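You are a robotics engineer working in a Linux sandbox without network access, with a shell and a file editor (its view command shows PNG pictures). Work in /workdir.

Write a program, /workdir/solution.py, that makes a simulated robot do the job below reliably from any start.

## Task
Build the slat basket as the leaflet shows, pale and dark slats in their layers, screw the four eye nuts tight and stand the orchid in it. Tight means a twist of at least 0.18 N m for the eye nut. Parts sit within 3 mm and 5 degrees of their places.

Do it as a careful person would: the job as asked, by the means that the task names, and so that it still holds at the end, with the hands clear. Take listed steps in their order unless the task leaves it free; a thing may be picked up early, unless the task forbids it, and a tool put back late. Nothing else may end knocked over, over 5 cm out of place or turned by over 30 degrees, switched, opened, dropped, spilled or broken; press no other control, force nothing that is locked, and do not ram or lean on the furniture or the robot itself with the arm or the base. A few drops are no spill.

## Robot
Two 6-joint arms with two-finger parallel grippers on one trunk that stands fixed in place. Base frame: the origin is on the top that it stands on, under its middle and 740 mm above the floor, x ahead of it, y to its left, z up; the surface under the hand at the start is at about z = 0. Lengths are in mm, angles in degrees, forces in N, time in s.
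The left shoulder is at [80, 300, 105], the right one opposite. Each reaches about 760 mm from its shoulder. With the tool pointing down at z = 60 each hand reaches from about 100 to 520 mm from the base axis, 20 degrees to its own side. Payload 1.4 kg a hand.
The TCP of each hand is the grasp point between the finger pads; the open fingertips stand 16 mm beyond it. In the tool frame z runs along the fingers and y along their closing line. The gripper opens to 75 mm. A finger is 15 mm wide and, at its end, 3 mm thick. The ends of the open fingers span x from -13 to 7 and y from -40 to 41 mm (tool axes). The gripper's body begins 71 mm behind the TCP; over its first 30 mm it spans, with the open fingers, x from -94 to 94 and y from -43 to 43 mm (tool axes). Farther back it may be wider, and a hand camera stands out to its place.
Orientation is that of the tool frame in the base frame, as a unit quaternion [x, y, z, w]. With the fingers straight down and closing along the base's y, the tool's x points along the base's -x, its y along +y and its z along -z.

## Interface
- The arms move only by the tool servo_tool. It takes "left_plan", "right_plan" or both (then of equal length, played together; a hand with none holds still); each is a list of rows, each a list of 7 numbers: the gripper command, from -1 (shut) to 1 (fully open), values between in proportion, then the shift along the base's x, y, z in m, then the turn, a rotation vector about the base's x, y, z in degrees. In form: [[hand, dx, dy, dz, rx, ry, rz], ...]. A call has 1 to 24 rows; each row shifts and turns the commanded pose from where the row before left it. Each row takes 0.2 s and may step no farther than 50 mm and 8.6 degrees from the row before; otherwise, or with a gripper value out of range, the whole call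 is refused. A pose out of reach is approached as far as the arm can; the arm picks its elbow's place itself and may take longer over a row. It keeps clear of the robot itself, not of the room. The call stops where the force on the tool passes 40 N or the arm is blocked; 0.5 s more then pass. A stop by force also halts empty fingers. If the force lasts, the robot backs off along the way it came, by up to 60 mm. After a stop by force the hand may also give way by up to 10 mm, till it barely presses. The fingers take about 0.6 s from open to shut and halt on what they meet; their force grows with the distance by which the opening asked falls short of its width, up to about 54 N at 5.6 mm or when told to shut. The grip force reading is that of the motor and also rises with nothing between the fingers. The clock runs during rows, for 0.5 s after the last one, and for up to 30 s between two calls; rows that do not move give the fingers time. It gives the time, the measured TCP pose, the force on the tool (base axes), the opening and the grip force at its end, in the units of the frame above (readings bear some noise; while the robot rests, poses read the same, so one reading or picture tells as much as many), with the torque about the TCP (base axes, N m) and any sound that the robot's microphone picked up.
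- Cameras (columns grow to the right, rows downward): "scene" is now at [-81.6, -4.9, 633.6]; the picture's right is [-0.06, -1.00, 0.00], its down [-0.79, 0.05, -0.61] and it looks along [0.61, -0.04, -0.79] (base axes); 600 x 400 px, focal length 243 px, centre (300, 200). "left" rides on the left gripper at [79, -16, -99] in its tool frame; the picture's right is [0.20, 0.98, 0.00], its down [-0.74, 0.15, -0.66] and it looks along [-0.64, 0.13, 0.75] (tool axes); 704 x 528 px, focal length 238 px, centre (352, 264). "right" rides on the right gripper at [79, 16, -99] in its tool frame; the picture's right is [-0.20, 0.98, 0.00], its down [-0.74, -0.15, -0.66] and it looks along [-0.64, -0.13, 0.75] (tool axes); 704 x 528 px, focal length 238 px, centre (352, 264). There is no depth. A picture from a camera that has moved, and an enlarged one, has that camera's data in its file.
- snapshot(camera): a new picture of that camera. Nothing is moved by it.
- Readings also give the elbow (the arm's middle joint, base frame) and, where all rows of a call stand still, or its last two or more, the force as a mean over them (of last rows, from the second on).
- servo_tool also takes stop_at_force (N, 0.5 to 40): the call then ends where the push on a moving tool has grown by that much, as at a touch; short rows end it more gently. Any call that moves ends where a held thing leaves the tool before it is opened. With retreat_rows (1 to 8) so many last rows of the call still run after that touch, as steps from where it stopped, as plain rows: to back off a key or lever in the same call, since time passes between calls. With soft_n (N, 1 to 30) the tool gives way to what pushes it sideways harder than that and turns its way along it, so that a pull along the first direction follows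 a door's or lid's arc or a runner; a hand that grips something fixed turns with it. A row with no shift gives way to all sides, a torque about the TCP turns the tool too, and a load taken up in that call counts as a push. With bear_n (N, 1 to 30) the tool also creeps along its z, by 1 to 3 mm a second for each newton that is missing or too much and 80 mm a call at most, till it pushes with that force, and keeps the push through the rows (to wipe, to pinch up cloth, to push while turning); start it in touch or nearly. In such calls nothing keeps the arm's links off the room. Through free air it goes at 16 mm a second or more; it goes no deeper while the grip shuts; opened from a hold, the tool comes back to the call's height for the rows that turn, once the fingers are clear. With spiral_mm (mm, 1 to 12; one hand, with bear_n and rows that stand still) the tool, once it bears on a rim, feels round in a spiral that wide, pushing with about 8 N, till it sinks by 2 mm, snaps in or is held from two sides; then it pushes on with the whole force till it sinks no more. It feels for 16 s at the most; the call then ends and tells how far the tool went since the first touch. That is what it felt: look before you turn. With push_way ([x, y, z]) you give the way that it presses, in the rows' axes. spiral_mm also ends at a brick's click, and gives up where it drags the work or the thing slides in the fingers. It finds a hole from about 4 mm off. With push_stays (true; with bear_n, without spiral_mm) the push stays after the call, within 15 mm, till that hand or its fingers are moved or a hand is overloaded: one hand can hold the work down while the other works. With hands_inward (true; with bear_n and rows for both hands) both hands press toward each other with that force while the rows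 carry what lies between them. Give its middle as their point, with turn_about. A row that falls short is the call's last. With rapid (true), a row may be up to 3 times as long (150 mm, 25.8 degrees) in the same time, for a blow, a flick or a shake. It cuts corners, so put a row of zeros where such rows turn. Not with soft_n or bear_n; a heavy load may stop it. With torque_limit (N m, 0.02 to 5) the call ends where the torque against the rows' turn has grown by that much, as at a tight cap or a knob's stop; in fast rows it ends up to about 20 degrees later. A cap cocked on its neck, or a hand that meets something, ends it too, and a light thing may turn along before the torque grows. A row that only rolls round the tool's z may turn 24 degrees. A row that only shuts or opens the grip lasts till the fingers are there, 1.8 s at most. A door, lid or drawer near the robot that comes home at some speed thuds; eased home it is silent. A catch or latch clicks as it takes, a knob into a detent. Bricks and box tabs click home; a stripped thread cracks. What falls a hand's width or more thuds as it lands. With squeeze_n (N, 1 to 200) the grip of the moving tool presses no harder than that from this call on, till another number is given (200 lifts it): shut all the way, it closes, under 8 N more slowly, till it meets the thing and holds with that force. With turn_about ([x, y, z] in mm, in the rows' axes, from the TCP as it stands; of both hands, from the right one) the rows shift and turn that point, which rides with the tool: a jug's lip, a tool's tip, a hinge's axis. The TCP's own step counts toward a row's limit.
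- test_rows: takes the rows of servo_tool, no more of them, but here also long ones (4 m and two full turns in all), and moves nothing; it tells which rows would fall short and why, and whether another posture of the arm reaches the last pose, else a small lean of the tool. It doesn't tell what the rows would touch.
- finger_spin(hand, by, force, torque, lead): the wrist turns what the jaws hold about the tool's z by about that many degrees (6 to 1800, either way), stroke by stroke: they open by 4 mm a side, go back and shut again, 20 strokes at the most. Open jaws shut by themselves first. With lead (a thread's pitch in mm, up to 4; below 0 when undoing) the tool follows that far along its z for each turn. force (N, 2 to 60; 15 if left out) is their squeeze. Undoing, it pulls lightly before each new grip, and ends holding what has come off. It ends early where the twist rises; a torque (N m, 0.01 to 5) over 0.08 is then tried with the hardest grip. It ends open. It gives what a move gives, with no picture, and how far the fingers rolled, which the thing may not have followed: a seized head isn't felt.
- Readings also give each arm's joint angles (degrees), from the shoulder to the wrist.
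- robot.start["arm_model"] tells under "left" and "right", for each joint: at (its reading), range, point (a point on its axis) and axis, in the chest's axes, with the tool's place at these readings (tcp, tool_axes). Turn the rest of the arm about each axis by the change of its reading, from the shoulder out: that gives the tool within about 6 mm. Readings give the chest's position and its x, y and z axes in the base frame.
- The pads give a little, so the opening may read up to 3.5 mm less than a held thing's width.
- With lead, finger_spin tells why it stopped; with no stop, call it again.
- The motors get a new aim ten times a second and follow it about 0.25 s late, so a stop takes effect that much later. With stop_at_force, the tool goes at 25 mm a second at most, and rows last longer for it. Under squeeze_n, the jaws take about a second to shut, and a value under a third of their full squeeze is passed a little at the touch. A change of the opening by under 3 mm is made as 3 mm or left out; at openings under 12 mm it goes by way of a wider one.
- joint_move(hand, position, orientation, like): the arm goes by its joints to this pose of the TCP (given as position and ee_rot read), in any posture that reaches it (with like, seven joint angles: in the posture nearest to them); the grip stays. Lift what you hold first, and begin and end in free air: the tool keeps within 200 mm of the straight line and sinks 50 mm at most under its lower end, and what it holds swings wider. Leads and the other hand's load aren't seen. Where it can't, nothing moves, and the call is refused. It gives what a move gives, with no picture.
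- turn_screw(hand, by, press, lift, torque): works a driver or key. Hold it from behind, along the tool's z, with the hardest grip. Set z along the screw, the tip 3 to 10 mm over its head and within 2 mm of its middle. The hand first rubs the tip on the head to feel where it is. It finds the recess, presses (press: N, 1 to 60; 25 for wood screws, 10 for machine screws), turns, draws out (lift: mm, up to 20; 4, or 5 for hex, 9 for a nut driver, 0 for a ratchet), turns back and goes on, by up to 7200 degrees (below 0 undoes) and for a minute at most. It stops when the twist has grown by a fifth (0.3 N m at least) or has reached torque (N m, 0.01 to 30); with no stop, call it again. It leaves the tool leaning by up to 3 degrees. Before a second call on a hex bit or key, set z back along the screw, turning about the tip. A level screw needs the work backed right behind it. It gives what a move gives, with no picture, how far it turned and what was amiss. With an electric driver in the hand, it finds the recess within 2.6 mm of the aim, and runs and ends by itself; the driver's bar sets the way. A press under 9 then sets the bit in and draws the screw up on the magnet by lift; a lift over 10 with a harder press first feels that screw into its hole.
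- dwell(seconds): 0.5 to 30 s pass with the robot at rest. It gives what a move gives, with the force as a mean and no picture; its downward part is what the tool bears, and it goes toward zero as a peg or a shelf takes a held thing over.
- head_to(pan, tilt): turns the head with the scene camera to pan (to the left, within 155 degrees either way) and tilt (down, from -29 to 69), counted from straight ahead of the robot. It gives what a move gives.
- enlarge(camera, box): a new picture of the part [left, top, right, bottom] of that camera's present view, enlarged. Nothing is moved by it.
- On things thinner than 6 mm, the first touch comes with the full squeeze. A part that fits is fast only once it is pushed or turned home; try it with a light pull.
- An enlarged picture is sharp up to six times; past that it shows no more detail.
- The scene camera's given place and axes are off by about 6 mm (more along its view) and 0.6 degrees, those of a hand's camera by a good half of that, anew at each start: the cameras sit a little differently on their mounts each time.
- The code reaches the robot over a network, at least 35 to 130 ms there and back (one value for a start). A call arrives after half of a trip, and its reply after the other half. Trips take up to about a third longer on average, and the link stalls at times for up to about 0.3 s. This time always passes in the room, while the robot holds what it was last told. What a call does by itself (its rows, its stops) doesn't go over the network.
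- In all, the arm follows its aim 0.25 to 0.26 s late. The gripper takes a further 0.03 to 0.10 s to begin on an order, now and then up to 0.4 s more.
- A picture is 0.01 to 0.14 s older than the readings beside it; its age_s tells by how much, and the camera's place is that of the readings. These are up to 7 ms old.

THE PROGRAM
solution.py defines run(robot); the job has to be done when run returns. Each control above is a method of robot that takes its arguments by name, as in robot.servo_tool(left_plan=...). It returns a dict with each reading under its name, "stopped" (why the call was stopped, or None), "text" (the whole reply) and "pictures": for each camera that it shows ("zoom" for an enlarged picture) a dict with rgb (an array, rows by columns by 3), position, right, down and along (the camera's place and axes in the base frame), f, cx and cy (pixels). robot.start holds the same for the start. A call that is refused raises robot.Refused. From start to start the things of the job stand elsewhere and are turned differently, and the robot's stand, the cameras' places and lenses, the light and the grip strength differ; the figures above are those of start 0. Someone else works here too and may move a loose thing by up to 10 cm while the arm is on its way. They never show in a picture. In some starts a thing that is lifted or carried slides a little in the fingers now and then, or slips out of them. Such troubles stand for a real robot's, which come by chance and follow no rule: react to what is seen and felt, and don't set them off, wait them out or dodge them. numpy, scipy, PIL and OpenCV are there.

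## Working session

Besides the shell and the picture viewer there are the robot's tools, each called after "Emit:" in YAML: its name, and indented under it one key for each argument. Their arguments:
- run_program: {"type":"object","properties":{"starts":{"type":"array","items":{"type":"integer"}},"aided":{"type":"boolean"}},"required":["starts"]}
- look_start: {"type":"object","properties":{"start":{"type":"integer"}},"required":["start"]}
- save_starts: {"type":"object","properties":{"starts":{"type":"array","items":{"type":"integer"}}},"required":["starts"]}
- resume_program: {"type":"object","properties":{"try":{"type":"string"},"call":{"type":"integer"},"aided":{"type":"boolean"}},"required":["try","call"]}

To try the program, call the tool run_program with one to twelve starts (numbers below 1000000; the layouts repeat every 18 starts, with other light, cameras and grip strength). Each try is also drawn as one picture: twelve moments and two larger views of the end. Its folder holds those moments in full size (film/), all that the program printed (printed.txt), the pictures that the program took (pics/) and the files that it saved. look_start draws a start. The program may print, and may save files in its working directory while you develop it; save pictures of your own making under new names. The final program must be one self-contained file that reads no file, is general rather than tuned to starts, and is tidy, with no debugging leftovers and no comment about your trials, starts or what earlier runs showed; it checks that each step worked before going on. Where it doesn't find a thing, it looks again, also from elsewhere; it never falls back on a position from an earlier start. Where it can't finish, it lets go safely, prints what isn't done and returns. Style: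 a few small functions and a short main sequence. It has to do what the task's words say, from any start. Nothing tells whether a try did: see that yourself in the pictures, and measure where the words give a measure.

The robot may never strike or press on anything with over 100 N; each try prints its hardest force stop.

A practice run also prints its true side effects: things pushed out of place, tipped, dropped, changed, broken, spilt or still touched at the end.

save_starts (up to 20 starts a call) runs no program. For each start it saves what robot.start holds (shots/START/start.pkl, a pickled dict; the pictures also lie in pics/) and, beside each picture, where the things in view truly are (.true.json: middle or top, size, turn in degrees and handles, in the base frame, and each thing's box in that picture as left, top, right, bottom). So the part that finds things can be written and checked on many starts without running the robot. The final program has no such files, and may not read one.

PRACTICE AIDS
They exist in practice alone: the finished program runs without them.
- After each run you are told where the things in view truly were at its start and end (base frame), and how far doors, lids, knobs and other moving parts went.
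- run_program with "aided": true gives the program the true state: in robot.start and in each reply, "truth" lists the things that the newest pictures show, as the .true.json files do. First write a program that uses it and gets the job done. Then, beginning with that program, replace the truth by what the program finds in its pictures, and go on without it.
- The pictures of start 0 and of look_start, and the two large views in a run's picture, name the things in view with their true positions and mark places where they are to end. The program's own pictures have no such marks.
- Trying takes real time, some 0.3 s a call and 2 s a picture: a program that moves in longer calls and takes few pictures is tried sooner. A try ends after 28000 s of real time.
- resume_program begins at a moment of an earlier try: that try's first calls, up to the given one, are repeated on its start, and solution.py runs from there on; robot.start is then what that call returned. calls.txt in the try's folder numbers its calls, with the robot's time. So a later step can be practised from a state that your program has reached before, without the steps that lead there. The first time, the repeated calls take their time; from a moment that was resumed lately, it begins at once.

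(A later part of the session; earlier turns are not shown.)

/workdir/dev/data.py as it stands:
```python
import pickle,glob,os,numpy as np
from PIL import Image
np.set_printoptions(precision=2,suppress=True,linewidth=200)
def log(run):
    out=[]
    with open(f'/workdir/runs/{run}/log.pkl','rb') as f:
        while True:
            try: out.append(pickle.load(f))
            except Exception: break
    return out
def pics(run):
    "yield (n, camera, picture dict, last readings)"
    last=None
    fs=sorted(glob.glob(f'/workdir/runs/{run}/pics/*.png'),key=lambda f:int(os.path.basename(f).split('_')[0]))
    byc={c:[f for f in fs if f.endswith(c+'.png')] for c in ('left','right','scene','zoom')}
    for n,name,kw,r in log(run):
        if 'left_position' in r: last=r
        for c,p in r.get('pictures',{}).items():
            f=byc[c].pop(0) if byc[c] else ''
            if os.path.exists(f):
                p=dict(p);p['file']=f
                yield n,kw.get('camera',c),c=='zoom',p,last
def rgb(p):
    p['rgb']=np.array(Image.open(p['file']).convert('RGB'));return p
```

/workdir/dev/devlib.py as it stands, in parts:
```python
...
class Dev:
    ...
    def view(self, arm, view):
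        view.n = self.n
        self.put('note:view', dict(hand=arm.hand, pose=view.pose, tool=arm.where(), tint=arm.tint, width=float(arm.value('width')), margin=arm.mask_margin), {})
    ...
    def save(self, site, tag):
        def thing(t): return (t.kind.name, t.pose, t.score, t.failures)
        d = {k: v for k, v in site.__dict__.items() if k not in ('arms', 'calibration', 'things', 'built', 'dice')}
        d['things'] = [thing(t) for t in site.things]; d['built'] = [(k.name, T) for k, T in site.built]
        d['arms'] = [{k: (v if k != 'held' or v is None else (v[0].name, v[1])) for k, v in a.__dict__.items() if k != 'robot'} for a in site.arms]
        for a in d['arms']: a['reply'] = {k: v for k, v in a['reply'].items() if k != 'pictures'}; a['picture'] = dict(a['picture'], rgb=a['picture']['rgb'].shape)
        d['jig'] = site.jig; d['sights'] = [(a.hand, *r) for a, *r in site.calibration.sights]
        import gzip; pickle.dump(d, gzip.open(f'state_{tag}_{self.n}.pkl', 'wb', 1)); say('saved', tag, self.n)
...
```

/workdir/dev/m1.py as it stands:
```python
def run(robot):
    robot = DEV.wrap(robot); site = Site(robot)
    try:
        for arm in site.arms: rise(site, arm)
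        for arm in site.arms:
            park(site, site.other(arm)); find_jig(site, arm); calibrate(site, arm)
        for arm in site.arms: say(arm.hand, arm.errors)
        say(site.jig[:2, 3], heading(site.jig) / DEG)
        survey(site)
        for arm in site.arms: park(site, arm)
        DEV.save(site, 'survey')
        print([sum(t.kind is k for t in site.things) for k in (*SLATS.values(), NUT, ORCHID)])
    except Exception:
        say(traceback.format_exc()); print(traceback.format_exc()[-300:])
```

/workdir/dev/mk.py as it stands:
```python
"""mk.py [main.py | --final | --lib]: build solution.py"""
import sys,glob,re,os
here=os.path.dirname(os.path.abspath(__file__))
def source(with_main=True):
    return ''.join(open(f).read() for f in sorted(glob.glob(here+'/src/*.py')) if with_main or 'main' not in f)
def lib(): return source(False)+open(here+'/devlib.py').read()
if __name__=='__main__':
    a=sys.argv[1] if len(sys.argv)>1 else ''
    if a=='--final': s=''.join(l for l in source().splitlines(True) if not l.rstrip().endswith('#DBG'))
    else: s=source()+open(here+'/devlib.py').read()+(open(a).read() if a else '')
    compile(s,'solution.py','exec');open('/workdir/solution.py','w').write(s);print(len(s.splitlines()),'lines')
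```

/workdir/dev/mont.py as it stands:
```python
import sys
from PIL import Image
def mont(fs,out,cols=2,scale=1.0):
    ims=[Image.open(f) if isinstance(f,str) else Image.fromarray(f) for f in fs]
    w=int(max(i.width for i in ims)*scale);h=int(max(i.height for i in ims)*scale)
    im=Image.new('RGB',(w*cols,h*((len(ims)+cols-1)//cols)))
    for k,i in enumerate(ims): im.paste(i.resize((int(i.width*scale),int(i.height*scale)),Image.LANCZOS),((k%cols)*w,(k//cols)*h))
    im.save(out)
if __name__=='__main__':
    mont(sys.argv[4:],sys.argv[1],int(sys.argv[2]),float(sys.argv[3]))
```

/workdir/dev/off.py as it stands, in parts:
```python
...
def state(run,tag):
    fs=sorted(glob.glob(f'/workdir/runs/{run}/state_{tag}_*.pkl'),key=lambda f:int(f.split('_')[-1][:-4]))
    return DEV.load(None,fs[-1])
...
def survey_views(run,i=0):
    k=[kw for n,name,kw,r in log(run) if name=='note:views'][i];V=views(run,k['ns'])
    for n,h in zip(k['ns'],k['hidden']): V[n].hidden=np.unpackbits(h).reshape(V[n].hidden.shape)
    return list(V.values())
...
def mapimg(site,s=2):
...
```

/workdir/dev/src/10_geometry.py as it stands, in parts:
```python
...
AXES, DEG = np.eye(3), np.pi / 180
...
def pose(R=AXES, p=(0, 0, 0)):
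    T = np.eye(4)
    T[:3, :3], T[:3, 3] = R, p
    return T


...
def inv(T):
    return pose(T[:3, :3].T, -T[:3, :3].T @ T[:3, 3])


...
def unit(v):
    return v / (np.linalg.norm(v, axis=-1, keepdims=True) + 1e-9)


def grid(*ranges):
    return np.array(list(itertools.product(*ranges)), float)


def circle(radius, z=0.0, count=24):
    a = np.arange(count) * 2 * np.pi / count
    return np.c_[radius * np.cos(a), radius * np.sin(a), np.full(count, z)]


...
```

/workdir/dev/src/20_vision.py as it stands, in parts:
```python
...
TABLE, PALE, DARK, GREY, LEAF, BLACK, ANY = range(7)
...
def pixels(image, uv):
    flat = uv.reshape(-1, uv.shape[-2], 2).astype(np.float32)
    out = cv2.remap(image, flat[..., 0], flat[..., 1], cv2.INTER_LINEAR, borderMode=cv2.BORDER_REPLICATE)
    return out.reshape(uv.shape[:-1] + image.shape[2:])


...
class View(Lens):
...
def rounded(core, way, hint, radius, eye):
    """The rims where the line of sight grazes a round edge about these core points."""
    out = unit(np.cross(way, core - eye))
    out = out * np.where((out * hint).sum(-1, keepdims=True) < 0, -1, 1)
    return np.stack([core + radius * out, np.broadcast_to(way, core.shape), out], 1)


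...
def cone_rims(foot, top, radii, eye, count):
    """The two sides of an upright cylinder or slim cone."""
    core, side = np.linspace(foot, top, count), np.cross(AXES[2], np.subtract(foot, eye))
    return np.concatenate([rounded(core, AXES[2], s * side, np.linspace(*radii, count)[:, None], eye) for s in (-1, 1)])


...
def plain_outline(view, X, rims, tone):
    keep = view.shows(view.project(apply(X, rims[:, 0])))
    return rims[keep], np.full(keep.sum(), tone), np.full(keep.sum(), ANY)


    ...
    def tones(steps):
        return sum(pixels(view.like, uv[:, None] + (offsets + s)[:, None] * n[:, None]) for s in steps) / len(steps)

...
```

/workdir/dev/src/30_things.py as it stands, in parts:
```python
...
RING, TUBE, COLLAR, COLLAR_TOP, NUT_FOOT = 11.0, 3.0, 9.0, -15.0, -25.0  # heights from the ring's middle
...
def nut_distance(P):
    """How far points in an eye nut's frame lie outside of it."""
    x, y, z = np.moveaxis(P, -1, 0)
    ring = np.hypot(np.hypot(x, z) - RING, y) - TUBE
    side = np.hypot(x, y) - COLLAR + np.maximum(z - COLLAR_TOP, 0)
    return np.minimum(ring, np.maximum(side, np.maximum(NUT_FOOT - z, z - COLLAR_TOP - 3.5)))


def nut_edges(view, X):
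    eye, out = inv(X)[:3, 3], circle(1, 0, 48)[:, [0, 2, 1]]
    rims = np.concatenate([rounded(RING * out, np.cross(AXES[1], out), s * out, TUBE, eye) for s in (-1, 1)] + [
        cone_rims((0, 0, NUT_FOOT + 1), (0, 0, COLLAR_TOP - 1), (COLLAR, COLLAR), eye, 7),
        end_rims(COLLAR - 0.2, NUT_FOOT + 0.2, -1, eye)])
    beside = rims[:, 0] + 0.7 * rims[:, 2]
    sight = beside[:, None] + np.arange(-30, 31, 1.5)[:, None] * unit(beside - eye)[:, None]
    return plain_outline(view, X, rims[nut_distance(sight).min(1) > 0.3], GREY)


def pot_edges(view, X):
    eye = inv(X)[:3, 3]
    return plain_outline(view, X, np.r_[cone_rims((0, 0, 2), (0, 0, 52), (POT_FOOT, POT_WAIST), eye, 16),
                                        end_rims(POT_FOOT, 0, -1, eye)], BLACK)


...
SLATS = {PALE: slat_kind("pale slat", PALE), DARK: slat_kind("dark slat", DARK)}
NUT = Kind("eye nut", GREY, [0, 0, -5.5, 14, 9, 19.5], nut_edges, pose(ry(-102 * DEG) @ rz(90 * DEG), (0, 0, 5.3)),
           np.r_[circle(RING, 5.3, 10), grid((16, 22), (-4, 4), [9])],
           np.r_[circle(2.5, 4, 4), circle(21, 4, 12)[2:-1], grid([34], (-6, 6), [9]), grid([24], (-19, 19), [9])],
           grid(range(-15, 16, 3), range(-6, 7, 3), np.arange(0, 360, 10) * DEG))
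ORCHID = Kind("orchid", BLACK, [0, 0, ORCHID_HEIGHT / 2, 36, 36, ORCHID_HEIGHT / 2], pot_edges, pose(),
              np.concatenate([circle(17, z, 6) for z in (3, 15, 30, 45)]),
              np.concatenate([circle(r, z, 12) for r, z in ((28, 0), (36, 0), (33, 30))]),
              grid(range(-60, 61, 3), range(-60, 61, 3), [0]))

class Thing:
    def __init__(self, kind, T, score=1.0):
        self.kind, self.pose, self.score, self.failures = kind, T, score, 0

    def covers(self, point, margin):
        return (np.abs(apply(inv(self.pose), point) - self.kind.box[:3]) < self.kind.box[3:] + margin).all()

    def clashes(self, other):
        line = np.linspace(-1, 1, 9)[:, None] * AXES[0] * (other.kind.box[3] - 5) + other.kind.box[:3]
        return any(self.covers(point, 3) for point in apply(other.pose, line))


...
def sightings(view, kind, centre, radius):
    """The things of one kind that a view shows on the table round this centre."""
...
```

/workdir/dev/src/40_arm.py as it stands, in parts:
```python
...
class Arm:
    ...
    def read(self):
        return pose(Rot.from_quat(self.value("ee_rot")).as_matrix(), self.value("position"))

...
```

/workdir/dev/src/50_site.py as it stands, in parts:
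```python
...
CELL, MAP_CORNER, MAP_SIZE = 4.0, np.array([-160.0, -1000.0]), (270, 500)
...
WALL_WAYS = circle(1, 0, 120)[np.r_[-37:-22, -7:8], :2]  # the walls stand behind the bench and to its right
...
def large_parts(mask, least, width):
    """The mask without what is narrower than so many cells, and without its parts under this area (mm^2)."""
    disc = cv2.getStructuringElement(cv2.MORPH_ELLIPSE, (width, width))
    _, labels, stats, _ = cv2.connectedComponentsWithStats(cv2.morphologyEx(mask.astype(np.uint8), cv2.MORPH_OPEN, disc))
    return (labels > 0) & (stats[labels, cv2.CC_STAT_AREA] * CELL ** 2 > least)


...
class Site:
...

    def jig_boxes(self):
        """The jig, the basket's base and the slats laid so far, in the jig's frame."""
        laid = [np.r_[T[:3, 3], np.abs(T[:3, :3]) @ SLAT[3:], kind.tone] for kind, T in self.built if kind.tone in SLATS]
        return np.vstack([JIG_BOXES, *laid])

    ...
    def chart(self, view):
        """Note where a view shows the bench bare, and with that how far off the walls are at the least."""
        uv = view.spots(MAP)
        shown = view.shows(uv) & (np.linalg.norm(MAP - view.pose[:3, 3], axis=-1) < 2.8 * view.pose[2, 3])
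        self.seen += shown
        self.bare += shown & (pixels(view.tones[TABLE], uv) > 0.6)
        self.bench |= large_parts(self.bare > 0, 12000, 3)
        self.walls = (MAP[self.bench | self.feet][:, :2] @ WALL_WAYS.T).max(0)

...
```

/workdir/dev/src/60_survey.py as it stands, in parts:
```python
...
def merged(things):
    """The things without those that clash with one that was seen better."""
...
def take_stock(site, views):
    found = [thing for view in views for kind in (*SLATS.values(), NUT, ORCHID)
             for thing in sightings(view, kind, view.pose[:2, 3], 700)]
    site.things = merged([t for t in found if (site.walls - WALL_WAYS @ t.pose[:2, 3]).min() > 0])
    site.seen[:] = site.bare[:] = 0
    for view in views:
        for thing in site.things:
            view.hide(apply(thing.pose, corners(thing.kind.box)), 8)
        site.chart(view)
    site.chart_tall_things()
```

View /tmp/m.png

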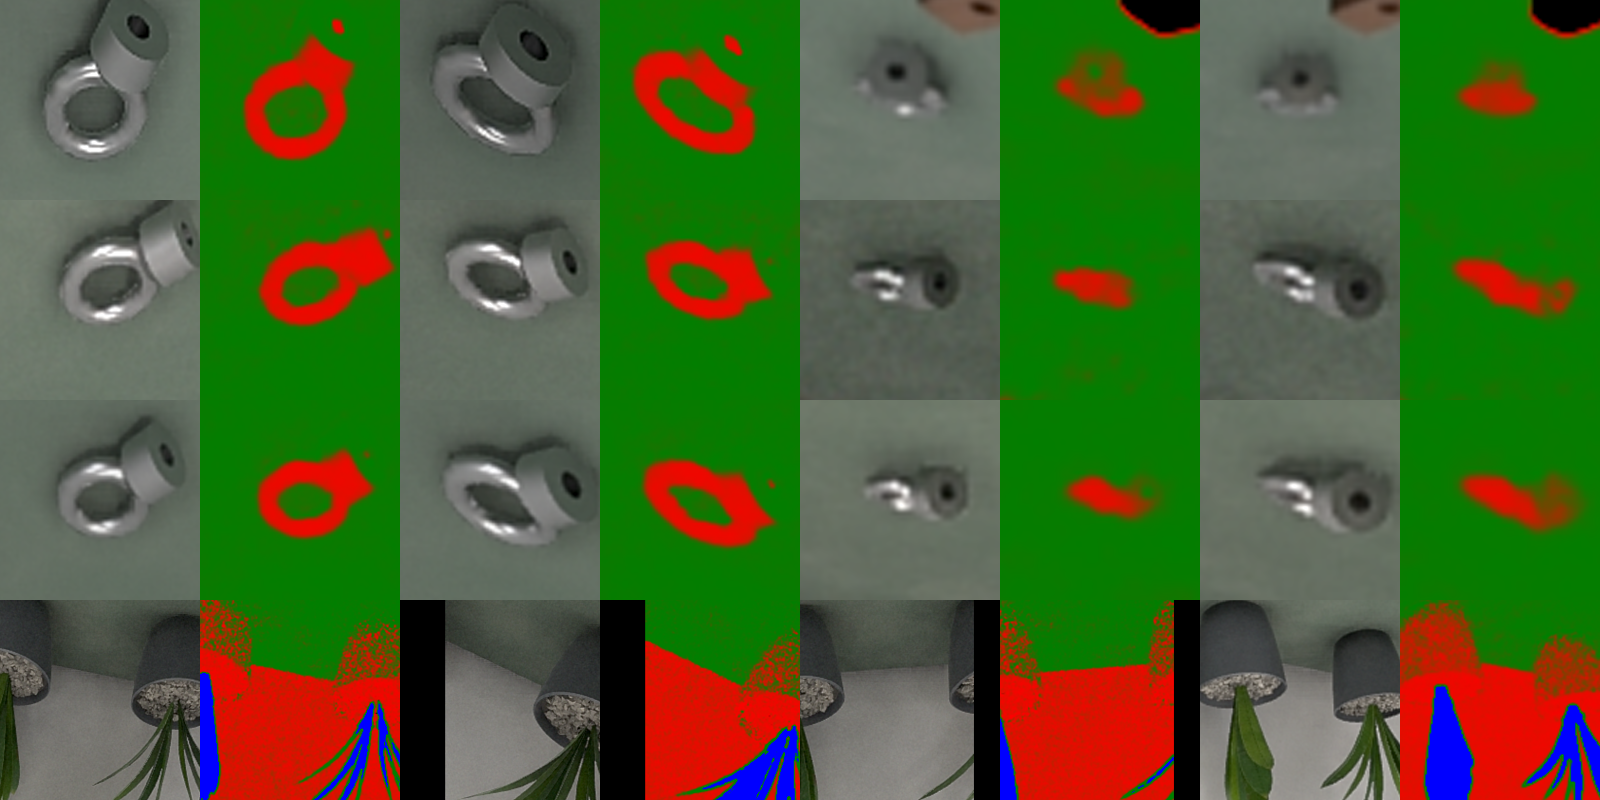

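```bash
cd /workdir/dev; cat > ed.py <<'E'
def sub(f,a,b):
    f='/workdir/dev/'+f; s=open(f).read(); assert s.count(a)==1,(f,a,s.count(a)); open(f,'w').write(s.replace(a,b))
def span(f,a,b,new):
    "replace from the start of a to the start of b (or the end)"
    f='/workdir/dev/'+f; s=open(f).read(); assert s.count(a)==1,(f,a,s.count(a)); i=s.index(a); j=s.index(b,i+1) if b else len(s); open(f,'w').write(s[:i]+new+s[j:])
E
python3 - <<'E'
from ed import *
f='src/30_things.py'
span(f,'def nut_edges','def pot_edges','''def nut_edges(view, X):
    """The outline of what looks grey of a nut; its underside mirrors the bench."""
    eye, out, side = inv(X)[:3, 3], circle(1, 0, 48)[:, [0, 2, 1]], circle(1, 0, 36)
    rims = np.concatenate([rounded(RING * out, np.cross(AXES[1], out), s * out, TUBE, eye) for s in (-1, 1)] + [
        cone_rims((0, 0, NUT_FOOT + 1), (0, 0, COLLAR_TOP - 1), (COLLAR, COLLAR), eye, 7)])
    beside = rims[:, 0] + 0.7 * rims[:, 2]
    sight = beside[:, None] + np.arange(-30, 31, 1.5)[:, None] * unit(beside - eye)[:, None]
    side = side[side @ unit(eye - [0, 0, NUT_FOOT]) > 0.25]
    foot = rounded(COLLAR * side + [0, 0, NUT_FOOT], np.cross(AXES[2], side), -AXES[2], 0, eye)
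    return plain_outline(view, X, np.r_[rims[nut_distance(sight).min(1) > 0.3], foot], GREY)


''')
sub(f,'grid((16, 22), (-4, 4), [9])]','grid((15, 20), (-3, 3), [15])]')
sub(f,'np.r_[circle(RING, 5.3, 10),','np.r_[circle(RING, 6, 10),')
f='src/50_site.py'
sub(f,'''(pixels(view.tones[TABLE], uv) > 0.6)
        self.bench |= large_parts(self.bare > 0, 12000, 3)''','''(pixels(cv2.blur(view.tones[TABLE], (4, 4)), uv) > 0.8)
        self.bench = large_parts(self.bare > 0.3 * self.seen, 9000, 5)''')
E
cat > /tmp/a.py <<'E'
import sys; sys.path.insert(0,'/workdir/dev')
from off import *
from multiprocessing import Pool
def job(i):
    s=state(f'012_start{i}','survey');V=survey_views(f'012_start{i}')
    s.seen,s.bare=np.zeros((2,*MAP_SIZE));s.bench=np.zeros(MAP_SIZE,bool)
    for v in V: s.chart(v)
    t=time.time();take_stock(s,V)
    print(i,[sum(t.kind is k for t in s.things) for k in (*SLATS.values(), NUT, ORCHID)],round(time.time()-t),[(t.kind.name[:3],t.pose[:2,3].round().tolist(),round(float(t.score),2)) for t in s.things if t.kind in (NUT,ORCHID)])
    return mapimg(s,1)
ims=Pool(2).map(job,(0,7,2,4,13,8))
Image.fromarray(np.vstack([np.hstack(ims[:3]),np.hstack(ims[3:])])).save('/tmp/maps.png')
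E
cp /tmp/a.py maps.py; OMP_NUM_THREADS=1 python3 /tmp/a.py
```

```text
7 [8, 6, 4, 1] 10 [('orc', [355.0, -290.0], 0.67), ('eye', [570.0, -210.0], 0.53), ('eye', [499.0, 44.0], 0.52), ('eye', [534.0, -104.0], 0.52), ('eye', [391.0, -167.0], 0.5)]
2 [8, 6, 4, 1] 13 [('orc', [509.0, -507.0], 0.66), ('eye', [445.0, -635.0], 0.49), ('eye', [416.0, -277.0], 0.46), ('eye', [476.0, -341.0], 0.39), ('eye', [256.0, -136.0], 0.37)]
13 [8, 6, 4, 2] 13 [('orc', [603.0, -467.0], 0.65), ('eye', [441.0, -608.0], 0.51), ('eye', [574.0, -578.0], 0.49), ('eye', [508.0, -539.0], 0.48), ('eye', [632.0, -584.0], 0.41), ('orc', [640.0, -520.0], 0.29)]
0 [8, 6, 4, 1] 12 [('eye', [468.0, -331.0], 0.63), ('orc', [598.0, -357.0], 0.58), ('eye', [411.0, -454.0], 0.58), ('eye', [499.0, -167.0], 0.51), ('eye', [531.0, -435.0], 0.48)]
4 [8, 6, 4, 1] 12 [('orc', [559.0, -596.0], 0.69), ('eye', [608.0, -463.0], 0.51), ('eye', [492.0, -383.0], 0.5), ('eye', [401.0, -678.0], 0.42), ('eye', [498.0, -264.0], 0.41)]
8 [8, 6, 4, 1] 13 [('orc', [224.0, -578.0], 0.65), ('eye', [519.0, -92.0], 0.49), ('eye', [618.0, -446.0], 0.47), ('eye', [555.0, -423.0], 0.44), ('eye', [460.0, -461.0], 0.43)]
```

View /tmp/maps.png

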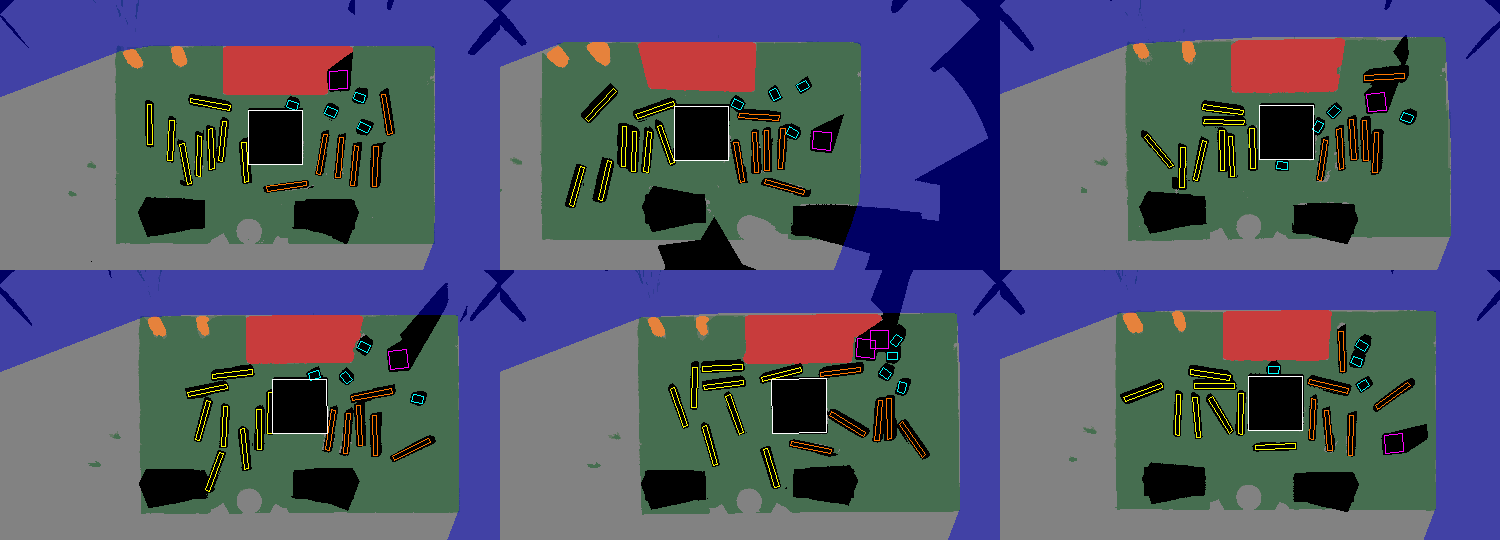

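```bash
cd /workdir/dev; python3 - <<'E'
from ed import *
f='src/30_things.py'
sub(f,'''

class Thing:''','''
STOCK = {SLATS[PALE]: 8, SLATS[DARK]: 6, NUT: 4, ORCHID: 1}


class Thing:''')
f='src/60_survey.py'
sub(f,'''    found = [thing for view in views for kind in (*SLATS.values(), NUT, ORCHID)
             for thing in sightings(view, kind, view.pose[:2, 3], 700)]
    site.things = merged([t for t in found if (site.walls - WALL_WAYS @ t.pose[:2, 3]).min() > 0])
''','''    found = [thing for view in views for kind in STOCK for thing in sightings(view, kind, view.pose[:2, 3], 700)]
    found = merged([t for t in found if (site.walls - WALL_WAYS @ t.pose[:2, 3]).min() > 0])
    site.things = [t for kind in STOCK for t in [t for t in found if t.kind is kind][:site.unused(kind)]]
''')
sub('src/50_site.py','''    def jig_boxes(self):''','''    def unused(self, kind):
        return STOCK[kind] - sum(used is kind for used, _ in self.built)

    def jig_boxes(self):''')
E
python3 mk.py m1.py
```

```text
1225 lines
```

Emit:
run_program:
  starts: [1,3,5,6,9,10,11,12,14,15,16,17]

```text
start 1: the program ran to its end; ended at 322 s after 140 calls; force stops 0; side effects: none; picture: runs/013_start1/film.png
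truly, at the start (base frame, mm): pale slat middle [531.0, 204.0, 7.0], turned -87.0 degrees; pale slat middle [310.0, 37.0, 7.0], turned -10.0 degrees; pale slat middle [218.0, 139.0, 7.0], turned -5.0 degrees; pale slat middle [290.0, 91.0, 7.0], turned 1.0 degrees; dark slat middle [249.0, -279.0, 7.0], turned -22.0 degrees; dark slat middle [517.0, -356.0, 7.0], turned 94.0 degrees; dark slat middle [308.0, -351.0, 7.0], turned -2.0 degrees; dark slat middle [235.0, -408.0, 7.0], turned -168.0 degrees; pale slat middle [327.0, 272.0, 7.0], turned 2.0 degrees; pale slat middle [480.0, 312.0, 7.0], turned -83.0 degrees; pale slat middle [470.0, 117.0, 7.0], turned -84.0 degrees; pale slat middle [389.0, 398.0, 7.0], turned -63.0 degrees; dark slat middle [339.0, -464.0, 7.0], turned 3.0 degrees; dark slat middle [316.0, -566.0, 7.0], turned 144.0 degrees; basket orchid middle [450.0, -543.0, 72.0], turned -100.0 degrees; eye nut middle [661.0, -402.0, 7.0], turned -93.0 degrees
truly, at the end (base frame, mm): pale slat middle [531.0, 204.0, 7.0], turned -87.0 degrees; pale slat middle [310.0, 37.0, 7.0], turned -10.0 degrees; pale slat middle [218.0, 139.0, 7.0], turned -5.0 degrees; pale slat middle [290.0, 91.0, 7.0], turned 1.0 degrees; dark slat middle [249.0, -279.0, 7.0], turned -22.0 degrees; dark slat middle [517.0, -356.0, 7.0], turned 94.0 degrees; dark slat middle [308.0, -351.0, 7.0], turned -2.0 degrees; dark slat middle [235.0, -408.0, 7.0], turned -168.0 degrees; pale slat middle [327.0, 272.0, 7.0], turned 2.0 degrees; pale slat middle [480.0, 312.0, 7.0], turned -83.0 degrees; pale slat middle [470.0, 117.0, 7.0], turned -84.0 degrees; pale slat middle [389.0, 398.0, 7.0], turned -63.0 degrees; dark slat middle [339.0, -464.0, 7.0], turned 3.0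 degrees; dark slat middle [316.0, -566.0, 7.0], turned 144.0 degrees; basket orchid middle [450.0, -543.0, 72.0], turned -100.0 degrees; eye nut middle [661.0, -402.0, 7.0], turned -93.0 degrees
[8, 6, 4, 1]

start 3: the program ran to its end; ended at 320 s after 140 calls; force stops 0; side effects: none; picture: runs/013_start3/film.png
truly, at the start (base frame, mm): pale slat middle [244.0, -59.0, 7.0], turned 13.0 degrees; pale slat middle [228.0, 3.0, 7.0], turned -179.0 degrees; pale slat middle [316.0, 40.0, 7.0], turned 0.0 degrees; pale slat middle [308.0, 83.0, 7.0], turned -4.0 degrees; dark slat middle [283.0, -359.0, 7.0], turned 5.0 degrees; dark slat middle [309.0, -413.0, 7.0], turned 4.0 degrees; dark slat middle [307.0, -464.0, 7.0], turned 7.0 degrees; dark slat middle [303.0, -514.0, 7.0], turned -3.0 degrees; pale slat middle [193.0, 145.0, 7.0], turned -5.0 degrees; pale slat middle [256.0, 265.0, 7.0], turned 176.0 degrees; pale slat middle [438.0, 64.0, 7.0], turned 94.0 degrees; pale slat middle [519.0, -30.0, 7.0], turned -91.0 degrees; dark slat middle [270.0, -646.0, 7.0], turned -32.0 degrees; dark slat middle [437.0, -404.0, 7.0], turned 103.0 degrees; basket orchid middle [472.0, -681.0, 72.0], turned -26.0 degrees; eye nut middle [539.0, -579.0, 7.0], turned 139.0 degrees
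truly, at the end (base frame, mm): pale slat middle [244.0, -59.0, 7.0], turned 13.0 degrees; pale slat middle [228.0, 3.0, 7.0], turned -179.0 degrees; pale slat middle [316.0, 40.0, 7.0], turned 0.0 degrees; pale slat middle [308.0, 83.0, 7.0], turned -4.0 degrees; dark slat middle [283.0, -359.0, 7.0], turned 5.0 degrees; dark slat middle [309.0, -413.0, 7.0], turned 4.0 degrees; dark slat middle [307.0, -464.0, 7.0], turned 7.0 degrees; dark slat middle [303.0, -514.0, 7.0], turned -3.0 degrees; pale slat middle [193.0, 145.0, 7.0], turned -5.0 degrees; pale slat middle [256.0, 265.0, 7.0], turned 176.0 degrees; pale slat middle [438.0, 64.0, 7.0], turned 94.0 degrees; pale slat middle [519.0, -30.0, 7.0], turned -91.0 degrees; dark slat middle [270.0, -646.0, 7.0], turned -32.0 degrees; dark slat middle [437.0, -404.0, 7.0], turned 103.0 degrees; basket orchid middle [472.0, -681.0, 72.0], turned -26.0 degrees; eye nut middle [208.0, -307.0, 7.0], turned -114.0 degrees
[8, 6, 4, 1]

start 5: the simulator could not run this start; take another

start 6: the simulator could not run this start; take another

start 9: the simulator could not run this start; take another

start 10: the program did not end by itself; ended at 135 s after 121 calls; force stops 0; side effects: none; picture: runs/013_start10/film.png
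truly, at the start (base frame, mm): pale slat middle [302.0, 56.0, 7.0], turned -1.0 degrees; pale slat middle [254.0, 103.0, 7.0], turned 7.0 degrees; pale slat middle [323.0, 155.0, 7.0], turned -1.0 degrees; pale slat middle [237.0, 246.0, 7.0], turned 13.0 degrees; dark slat middle [322.0, -278.0, 7.0], turned 1.0 degrees; dark slat middle [333.0, -322.0, 7.0], turned 1.0 degrees; dark slat middle [310.0, -366.0, 7.0], turned 2.0 degrees; dark slat middle [285.0, -556.0, 7.0], turned 38.0 degrees; pale slat middle [379.0, 370.0, 7.0], turned 1.0 degrees; pale slat middle [271.0, 314.0, 7.0], turned -10.0 degrees; pale slat middle [453.0, 97.0, 7.0], turned -84.0 degrees; pale slat middle [498.0, 96.0, 7.0], turned -92.0 degrees; dark slat middle [323.0, -465.0, 7.0], turned 0.0 degrees; dark slat middle [490.0, -307.0, 7.0], turned -105.0 degrees; basket orchid middle [543.0, -492.0, 72.0], turned 18.0 degrees; eye nut middle [352.0, -422.0, 7.0], turned 16.0 degrees
truly, at the end (base frame, mm): pale slat middle [302.0, 56.0, 7.0], turned -1.0 degrees; pale slat middle [254.0, 103.0, 7.0], turned 7.0 degrees; pale slat middle [323.0, 155.0, 7.0], turned -1.0 degrees; pale slat middle [237.0, 246.0, 7.0], turned 13.0 degrees; dark slat middle [322.0, -278.0, 7.0], turned 1.0 degrees; dark slat middle [333.0, -322.0, 7.0], turned 1.0 degrees; dark slat middle [310.0, -366.0, 7.0], turned 2.0 degrees; dark slat middle [285.0, -556.0, 7.0], turned 38.0 degrees; pale slat middle [379.0, 370.0, 7.0], turned 1.0 degrees; pale slat middle [271.0, 314.0, 7.0], turned -10.0 degrees; pale slat middle [453.0, 97.0, 7.0], turned -84.0 degrees; pale slat middle [498.0, 96.0, 7.0], turned -92.0 degrees; dark slat middle [323.0, -465.0, 7.0], turned 0.0 degrees; dark slat middle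 [490.0, -307.0, 7.0], turned -105.0 degrees; basket orchid middle [543.0, -492.0, 72.0], turned 18.0 degrees; eye nut middle [352.0, -422.0, 7.0], turned 16.0 degrees

start 11: the program ran to its end; ended at 332 s after 140 calls; force stops 0; side effects: none; picture: runs/013_start11/film.png
truly, at the start (base frame, mm): pale slat middle [315.0, 57.0, 7.0], turned -8.0 degrees; pale slat middle [339.0, 102.0, 7.0], turned 0.0 degrees; pale slat middle [312.0, 159.0, 7.0], turned 1.0 degrees; pale slat middle [245.0, 204.0, 7.0], turned -5.0 degrees; dark slat middle [171.0, -156.0, 7.0], turned 28.0 degrees; dark slat middle [318.0, -287.0, 7.0], turned 12.0 degrees; dark slat middle [382.0, -360.0, 7.0], turned -180.0 degrees; dark slat middle [297.0, -433.0, 7.0], turned 9.0 degrees; pale slat middle [451.0, 333.0, 7.0], turned -84.0 degrees; pale slat middle [281.0, 399.0, 7.0], turned -94.0 degrees; pale slat middle [449.0, 101.0, 7.0], turned -87.0 degrees; pale slat middle [517.0, 134.0, 7.0], turned -90.0 degrees; dark slat middle [258.0, -541.0, 7.0], turned 171.0 degrees; dark slat middle [505.0, -538.0, 7.0], turned 174.0 degrees; basket orchid middle [461.0, -460.0, 72.0], turned -80.0 degrees; eye nut middle [503.0, -31.0, 7.0], turned -21.0 degrees
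truly, at the end (base frame, mm): pale slat middle [315.0, 57.0, 7.0], turned -8.0 degrees; pale slat middle [339.0, 102.0, 7.0], turned 0.0 degrees; pale slat middle [312.0, 159.0, 7.0], turned 1.0 degrees; pale slat middle [245.0, 204.0, 7.0], turned -5.0 degrees; dark slat middle [171.0, -156.0, 7.0], turned 28.0 degrees; dark slat middle [318.0, -287.0, 7.0], turned 12.0 degrees; dark slat middle [382.0, -360.0, 7.0], turned -180.0 degrees; dark slat middle [297.0, -433.0, 7.0], turned 9.0 degrees; pale slat middle [451.0, 333.0, 7.0], turned -84.0 degrees; pale slat middle [281.0, 399.0, 7.0], turned -94.0 degrees; pale slat middle [449.0, 101.0, 7.0], turned -87.0 degrees; pale slat middle [517.0, 134.0, 7.0], turned -90.0 degrees; dark slat middle [258.0, -541.0, 7.0], turned 171.0 degrees; dark slat middle [505.0, -538.0, 7.0], turned 174.0 degrees; basket orchid middle [461.0, -460.0, 72.0], turned -80.0 degrees; eye nut middle [503.0, -31.0, 7.0], turned -21.0 degrees
[8, 6, 4, 1]

start 12: the program did not end by itself; ended at 180 s after 125 calls; force stops 0; side effects: none; picture: runs/013_start12/film.png
truly, at the start (base frame, mm): pale slat middle [337.0, 155.0, 7.0], turned 170.0 degrees; pale slat middle [323.0, 105.0, 7.0], turned 1.0 degrees; pale slat middle [410.0, 374.0, 7.0], turned 155.0 degrees; pale slat middle [323.0, 205.0, 7.0], turned -1.0 degrees; dark slat middle [250.0, -250.0, 7.0], turned 16.0 degrees; dark slat middle [266.0, -315.0, 7.0], turned 3.0 degrees; dark slat middle [283.0, -367.0, 7.0], turned 2.0 degrees; dark slat middle [315.0, -409.0, 7.0], turned -2.0 degrees; pale slat middle [425.0, 264.0, 7.0], turned -8.0 degrees; pale slat middle [192.0, 298.0, 7.0], turned 49.0 degrees; pale slat middle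 [465.0, 135.0, 7.0], turned -93.0 degrees; pale slat middle [215.0, 34.0, 7.0], turned 18.0 degrees; dark slat middle [327.0, -550.0, 7.0], turned 92.0 degrees; dark slat middle [440.0, -357.0, 7.0], turned -80.0 degrees; basket orchid middle [656.0, -400.0, 72.0], turned -66.0 degrees; eye nut middle [524.0, -321.0, 7.0], turned 155.0 degrees
truly, at the end (base frame, mm): pale slat middle [337.0, 155.0, 7.0], turned 170.0 degrees; pale slat middle [323.0, 105.0, 7.0], turned 1.0 degrees; pale slat middle [410.0, 374.0, 7.0], turned 155.0 degrees; pale slat middle [323.0, 205.0, 7.0], turned -1.0 degrees; dark slat middle [250.0, -250.0, 7.0], turned 16.0 degrees; dark slat middle [266.0, -315.0, 7.0], turned 3.0 degrees; dark slat middle [283.0, -367.0, 7.0], turned 2.0 degrees; dark slat middle [315.0, -409.0, 7.0], turned -2.0 degrees; pale slat middle [425.0, 264.0, 7.0], turned -8.0 degrees; pale slat middle [192.0, 298.0, 7.0], turned 49.0 degrees; pale slat middle [465.0, 135.0, 7.0], turned -93.0 degrees; pale slat middle [215.0, 34.0, 7.0], turned 18.0 degrees; dark slat middle [327.0, -550.0, 7.0], turned 92.0 degrees; dark slat middle [440.0, -357.0, 7.0], turned -80.0 degrees; basket orchid middle [656.0, -400.0, 72.0], turned -66.0 degrees; eye nut middle [191.0, -161.0, 7.0], turned 20.0 degrees

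start 14: the program ran to its end; ended at 330 s after 140 calls; force stops 0; side effects: none; picture: runs/013_start14/film.png
truly, at the start (base frame, mm): pale slat middle [276.0, 43.0, 7.0], turned 18.0 degrees; pale slat middle [327.0, 112.0, 7.0], turned -2.0 degrees; pale slat middle [322.0, 160.0, 7.0], turned -4.0 degrees; pale slat middle [241.0, 231.0, 7.0], turned -166.0 degrees; dark slat middle [320.0, -239.0, 7.0], turned 7.0 degrees; dark slat middle [236.0, -295.0, 7.0], turned 10.0 degrees; dark slat middle [336.0, -357.0, 7.0], turned -1.0 degrees; dark slat middle [225.0, -409.0, 7.0], turned 12.0 degrees; pale slat middle [479.0, 349.0, 7.0], turned -54.0 degrees; pale slat middle [259.0, 323.0, 7.0], turned -2.0 degrees; pale slat middle [451.0, 135.0, 7.0], turned -92.0 degrees; pale slat middle [507.0, 142.0, 7.0], turned 79.0 degrees; dark slat middle [281.0, -533.0, 7.0], turned -120.0 degrees; dark slat middle [460.0, -332.0, 7.0], turned -76.0 degrees; basket orchid middle [548.0, -388.0, 72.0], turned -168.0 degrees; eye nut middle [482.0, 24.0, 7.0], turned -134.0 degrees
truly, at the end (base frame, mm): pale slat middle [276.0, 43.0, 7.0], turned 18.0 degrees; pale slat middle [327.0, 112.0, 7.0], turned -2.0 degrees; pale slat middle [322.0, 160.0, 7.0], turned -4.0 degrees; pale slat middle [241.0, 231.0, 7.0], turned -166.0 degrees; dark slat middle [320.0, -239.0, 7.0], turned 7.0 degrees; dark slat middle [236.0, -295.0, 7.0], turned 10.0 degrees; dark slat middle [336.0, -357.0, 7.0], turned -1.0 degrees; dark slat middle [225.0, -409.0, 7.0], turned 12.0 degrees; pale slat middle [479.0, 349.0, 7.0], turned -54.0 degrees; pale slat middle [259.0, 323.0, 7.0], turned -2.0 degrees; pale slat middle [451.0, 135.0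, 7.0], turned -92.0 degrees; pale slat middle [507.0, 142.0, 7.0], turned 79.0 degrees; dark slat middle [281.0, -533.0, 7.0], turned -120.0 degrees; dark slat middle [460.0, -332.0, 7.0], turned -76.0 degrees; basket orchid middle [548.0, -388.0, 72.0], turned -168.0 degrees; eye nut middle [482.0, 24.0, 7.0], turned -134.0 degrees
[8, 6, 4, 1]

start 15: the program did not end by itself; ended at 209 s after 124 calls; force stops 0; side effects: none; picture: runs/013_start15/film.png
truly, at the start (base frame, mm): pale slat middle [273.0, 5.0, 7.0], turned 0.0 degrees; pale slat middle [243.0, 63.0, 7.0], turned -8.0 degrees; pale slat middle [203.0, 136.0, 7.0], turned -174.0 degrees; pale slat middle [144.0, -108.0, 7.0], turned 114.0 degrees; dark slat middle [230.0, -304.0, 7.0], turned 11.0 degrees; dark slat middle [371.0, -636.0, 7.0], turned -97.0 degrees; dark slat middle [287.0, -410.0, 7.0], turned 1.0 degrees; dark slat middle [259.0, -362.0, 7.0], turned 6.0 degrees; pale slat middle [220.0, 211.0, 7.0], turned -11.0 degrees; pale slat middle [240.0, 346.0, 7.0], turned -135.0 degrees; pale slat middle [379.0, 114.0, 7.0], turned -86.0 degrees; pale slat middle [456.0, 167.0, 7.0], turned 104.0 degrees; dark slat middle [140.0, -575.0, 7.0], turned 168.0 degrees; dark slat middle [420.0, -345.0, 7.0], turned -88.0 degrees; basket orchid middle [475.0, -532.0, 72.0], turned -6.0 degrees; eye nut middle [137.0, -472.0, 7.0], turned 45.0 degrees
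truly, at the end (base frame, mm): pale slat middle [273.0, 5.0, 7.0], turned 0.0 degrees; pale slat middle [243.0, 63.0, 7.0], turned -8.0 degrees; pale slat middle [203.0, 136.0, 7.0], turned -174.0 degrees; pale slat middle [144.0, -108.0, 7.0], turned 114.0 degrees; dark slat middle [230.0, -304.0, 7.0], turned 11.0 degrees; dark slat middle [371.0, -636.0, 7.0], turned -97.0 degrees; dark slat middle [287.0, -410.0, 7.0], turned 1.0 degrees; dark slat middle [259.0, -362.0, 7.0], turned 6.0 degrees; pale slat middle [220.0, 211.0, 7.0], turned -11.0 degrees; pale slat middle [240.0, 346.0, 7.0], turned -135.0 degrees; pale slat middle [379.0, 114.0, 7.0], turned -86.0 degrees; pale slat middle [456.0, 167.0, 7.0], turned 104.0 degrees; dark slat middle [140.0, -575.0, 7.0], turned 168.0 degrees; dark slat middle [420.0, -345.0, 7.0], turned -88.0 degrees; basket orchid middle [475.0, -532.0, 72.0], turned -6.0 degrees; eye nut middle [492.0, -599.0, 7.0], turned 96.0 degrees

start 16: the simulator could not run this start; take another

start 17: the program did not end by itself; ended at 129 s after 118 calls; force stops 0; side effects: none; picture: runs/013_start17/film.png
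truly, at the start (base frame, mm): pale slat middle [502.0, 277.0, 7.0], turned 74.0 degrees; pale slat middle [178.0, 9.0, 7.0], turned -104.0 degrees; pale slat middle [296.0, 93.0, 7.0], turned -55.0 degrees; pale slat middle [242.0, 396.0, 7.0], turned 21.0 degrees; dark slat middle [275.0, -234.0, 7.0], turned -2.0 degrees; dark slat middle [315.0, -303.0, 7.0], turned -15.0 degrees; dark slat middle [264.0, -368.0, 7.0], turned 6.0 degrees; dark slat middle [301.0, -433.0, 7.0], turned -1.0 degrees; pale slat middle [205.0, 205.0, 7.0], turned -10.0 degrees; pale slat middle [340.0, 326.0, 7.0], turned 4.0 degrees; pale slat middle [396.0, 173.0, 7.0], turned -82.0 degrees; pale slat middle [505.0, -1.0, 7.0], turned 102.0 degrees; dark slat middle [217.0, -558.0, 7.0], turned 99.0 degrees; dark slat middle [428.0, -340.0, 7.0], turned -90.0 degrees; basket orchid middle [535.0, -407.0, 72.0], turned -17.0 degrees; eye nut middle [642.0, -406.0, 7.0], turned -126.0 degrees
truly, at the end (base frame, mm): pale slat middle [502.0, 277.0, 7.0], turned 74.0 degrees; pale slat middle [178.0, 9.0, 7.0], turned -104.0 degrees; pale slat middle [296.0, 93.0, 7.0], turned -55.0 degrees; pale slat middle [242.0, 396.0, 7.0], turned 21.0 degrees; dark slat middle [275.0, -234.0, 7.0], turned -2.0 degrees; dark slat middle [315.0, -303.0, 7.0], turned -15.0 degrees; dark slat middle [264.0, -368.0, 7.0], turned 6.0 degrees; dark slat middle [301.0, -433.0, 7.0], turned -1.0 degrees; pale slat middle [205.0, 205.0, 7.0], turned -10.0 degrees; pale slat middle [340.0, 326.0, 7.0], turned 4.0 degrees; pale slat middle [396.0, 173.0, 7.0], turned -82.0 degrees; pale slat middle [505.0, -1.0, 7.0], turned 102.0 degrees; dark slat middle [217.0, -558.0, 7.0], turned 99.0 degrees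; dark slat middle [428.0, -340.0, 7.0], turned -90.0 degrees; basket orchid middle [535.0, -407.0, 72.0], turned -17.0 degrees; eye nut middle [642.0, -406.0, 7.0], turned -126.0 degrees
```

```bash
cd /workdir/runs; ls; for i in 10 12 15 17; do echo == $i; tail -3 013_start$i/printed.txt; tail -2 013_start$i/say.txt | cut -c1-200; tail -2 013_start$i/calls.txt | cut -c1-200; done; free -m; cat /sys/fs/cgroup/memory.max /sys/fs/cgroup/memory.events /sys/fs/cgroup/memory.peak 2>/dev/null; df -h /workdir; du -sh /workdir/runs; nproc; ls 013_start5
```

```text
002_start1
003_start0
004_start2
005_start0
006_start0
006_start18
006_start7
007_start0
008_start0
009_start0
010_start0
011_start2
011_start4
011_start7
012_start0
012_start13
012_start2
012_start4
012_start7
012_start8
013_start1
013_start10
013_start11
013_start12
013_start14
013_start15
013_start16
013_start17
013_start3
013_start5
013_start6
013_start9
== 10
[81 89s 71r] right [-0.16  0.34 -0.18 -0.57  1.9  -0.16  0.    0.06  0.01  0.34  0.75  0.    0.    0.   -0.    0.15 -0.01  0.01 -2.14  2.14 -3.08  0.   -0.02 -0.    2.14  1.2  -3.63  0.    0.   -0.01]
[81 89s 71r] [ 380.45 -110.13] -0.66
120 134.4 s servo_tool
121 134.7 s enlarge
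== 12
[81 96s 71r] right [ 0.43 -0.15 -0.19 -2.01  1.14 -2.69  0.    0.05  0.07  0.28  0.87 -0.    0.   -0.   -0.    0.14 -0.04 -0.01 -5.2   4.75 -2.07  0.   -0.01  0.   -0.41 -3.6  -0.08  0.   -0.01  0.01]
[81 96s 71r] [ 379.28 -103.03] 0.24
124 180.1 s servo_tool
125 180.4 s snapshot
== 15
[82 98s 76r] right [ 0.14 -0.04 -0.33 -0.59 -0.03 -1.42  0.    0.04  0.07  0.33  0.84  0.    0.   -0.   -0.    0.15  0.02  0.03 -8.31  2.15 -3.45 -0.   -0.01  0.   -0.01  1.97 -6.15  0.01 -0.01 -0.  ]
[82 98s 76r] [ 320.72 -153.69] 0.23
123 209.1 s servo_tool
124 209.4 s enlarge
== 17
[81 86s 70r] right [-0.44 -0.57  0.47  2.62 -0.09 -1.26  0.    0.03  0.05  0.37  1.05  0.    0.   -0.    0.    0.16 -0.    0.    9.12  1.39 -3.19 -0.   -0.01 -0.    2.23 -0.01 -9.6   0.   -0.    0.  ]
[81 86s 70r] [ 373.99 -106.69] -0.17
117 126.9 s enlarge
118 129.0 s servo_tool
               total        used        free      shared  buff/cache   available
Mem:            3984         358        3577          13         269        3626
Swap:              0           0           0
Filesystem      Size  Used Avail Use% Mounted on
/dev/vda        252G  2.6G   79G   4% /
1.1G	/workdir/runs
2
log.pkl
pics
printed.txt
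say.txt
solution.py
tips_left.jpg
tips_right.jpg
```

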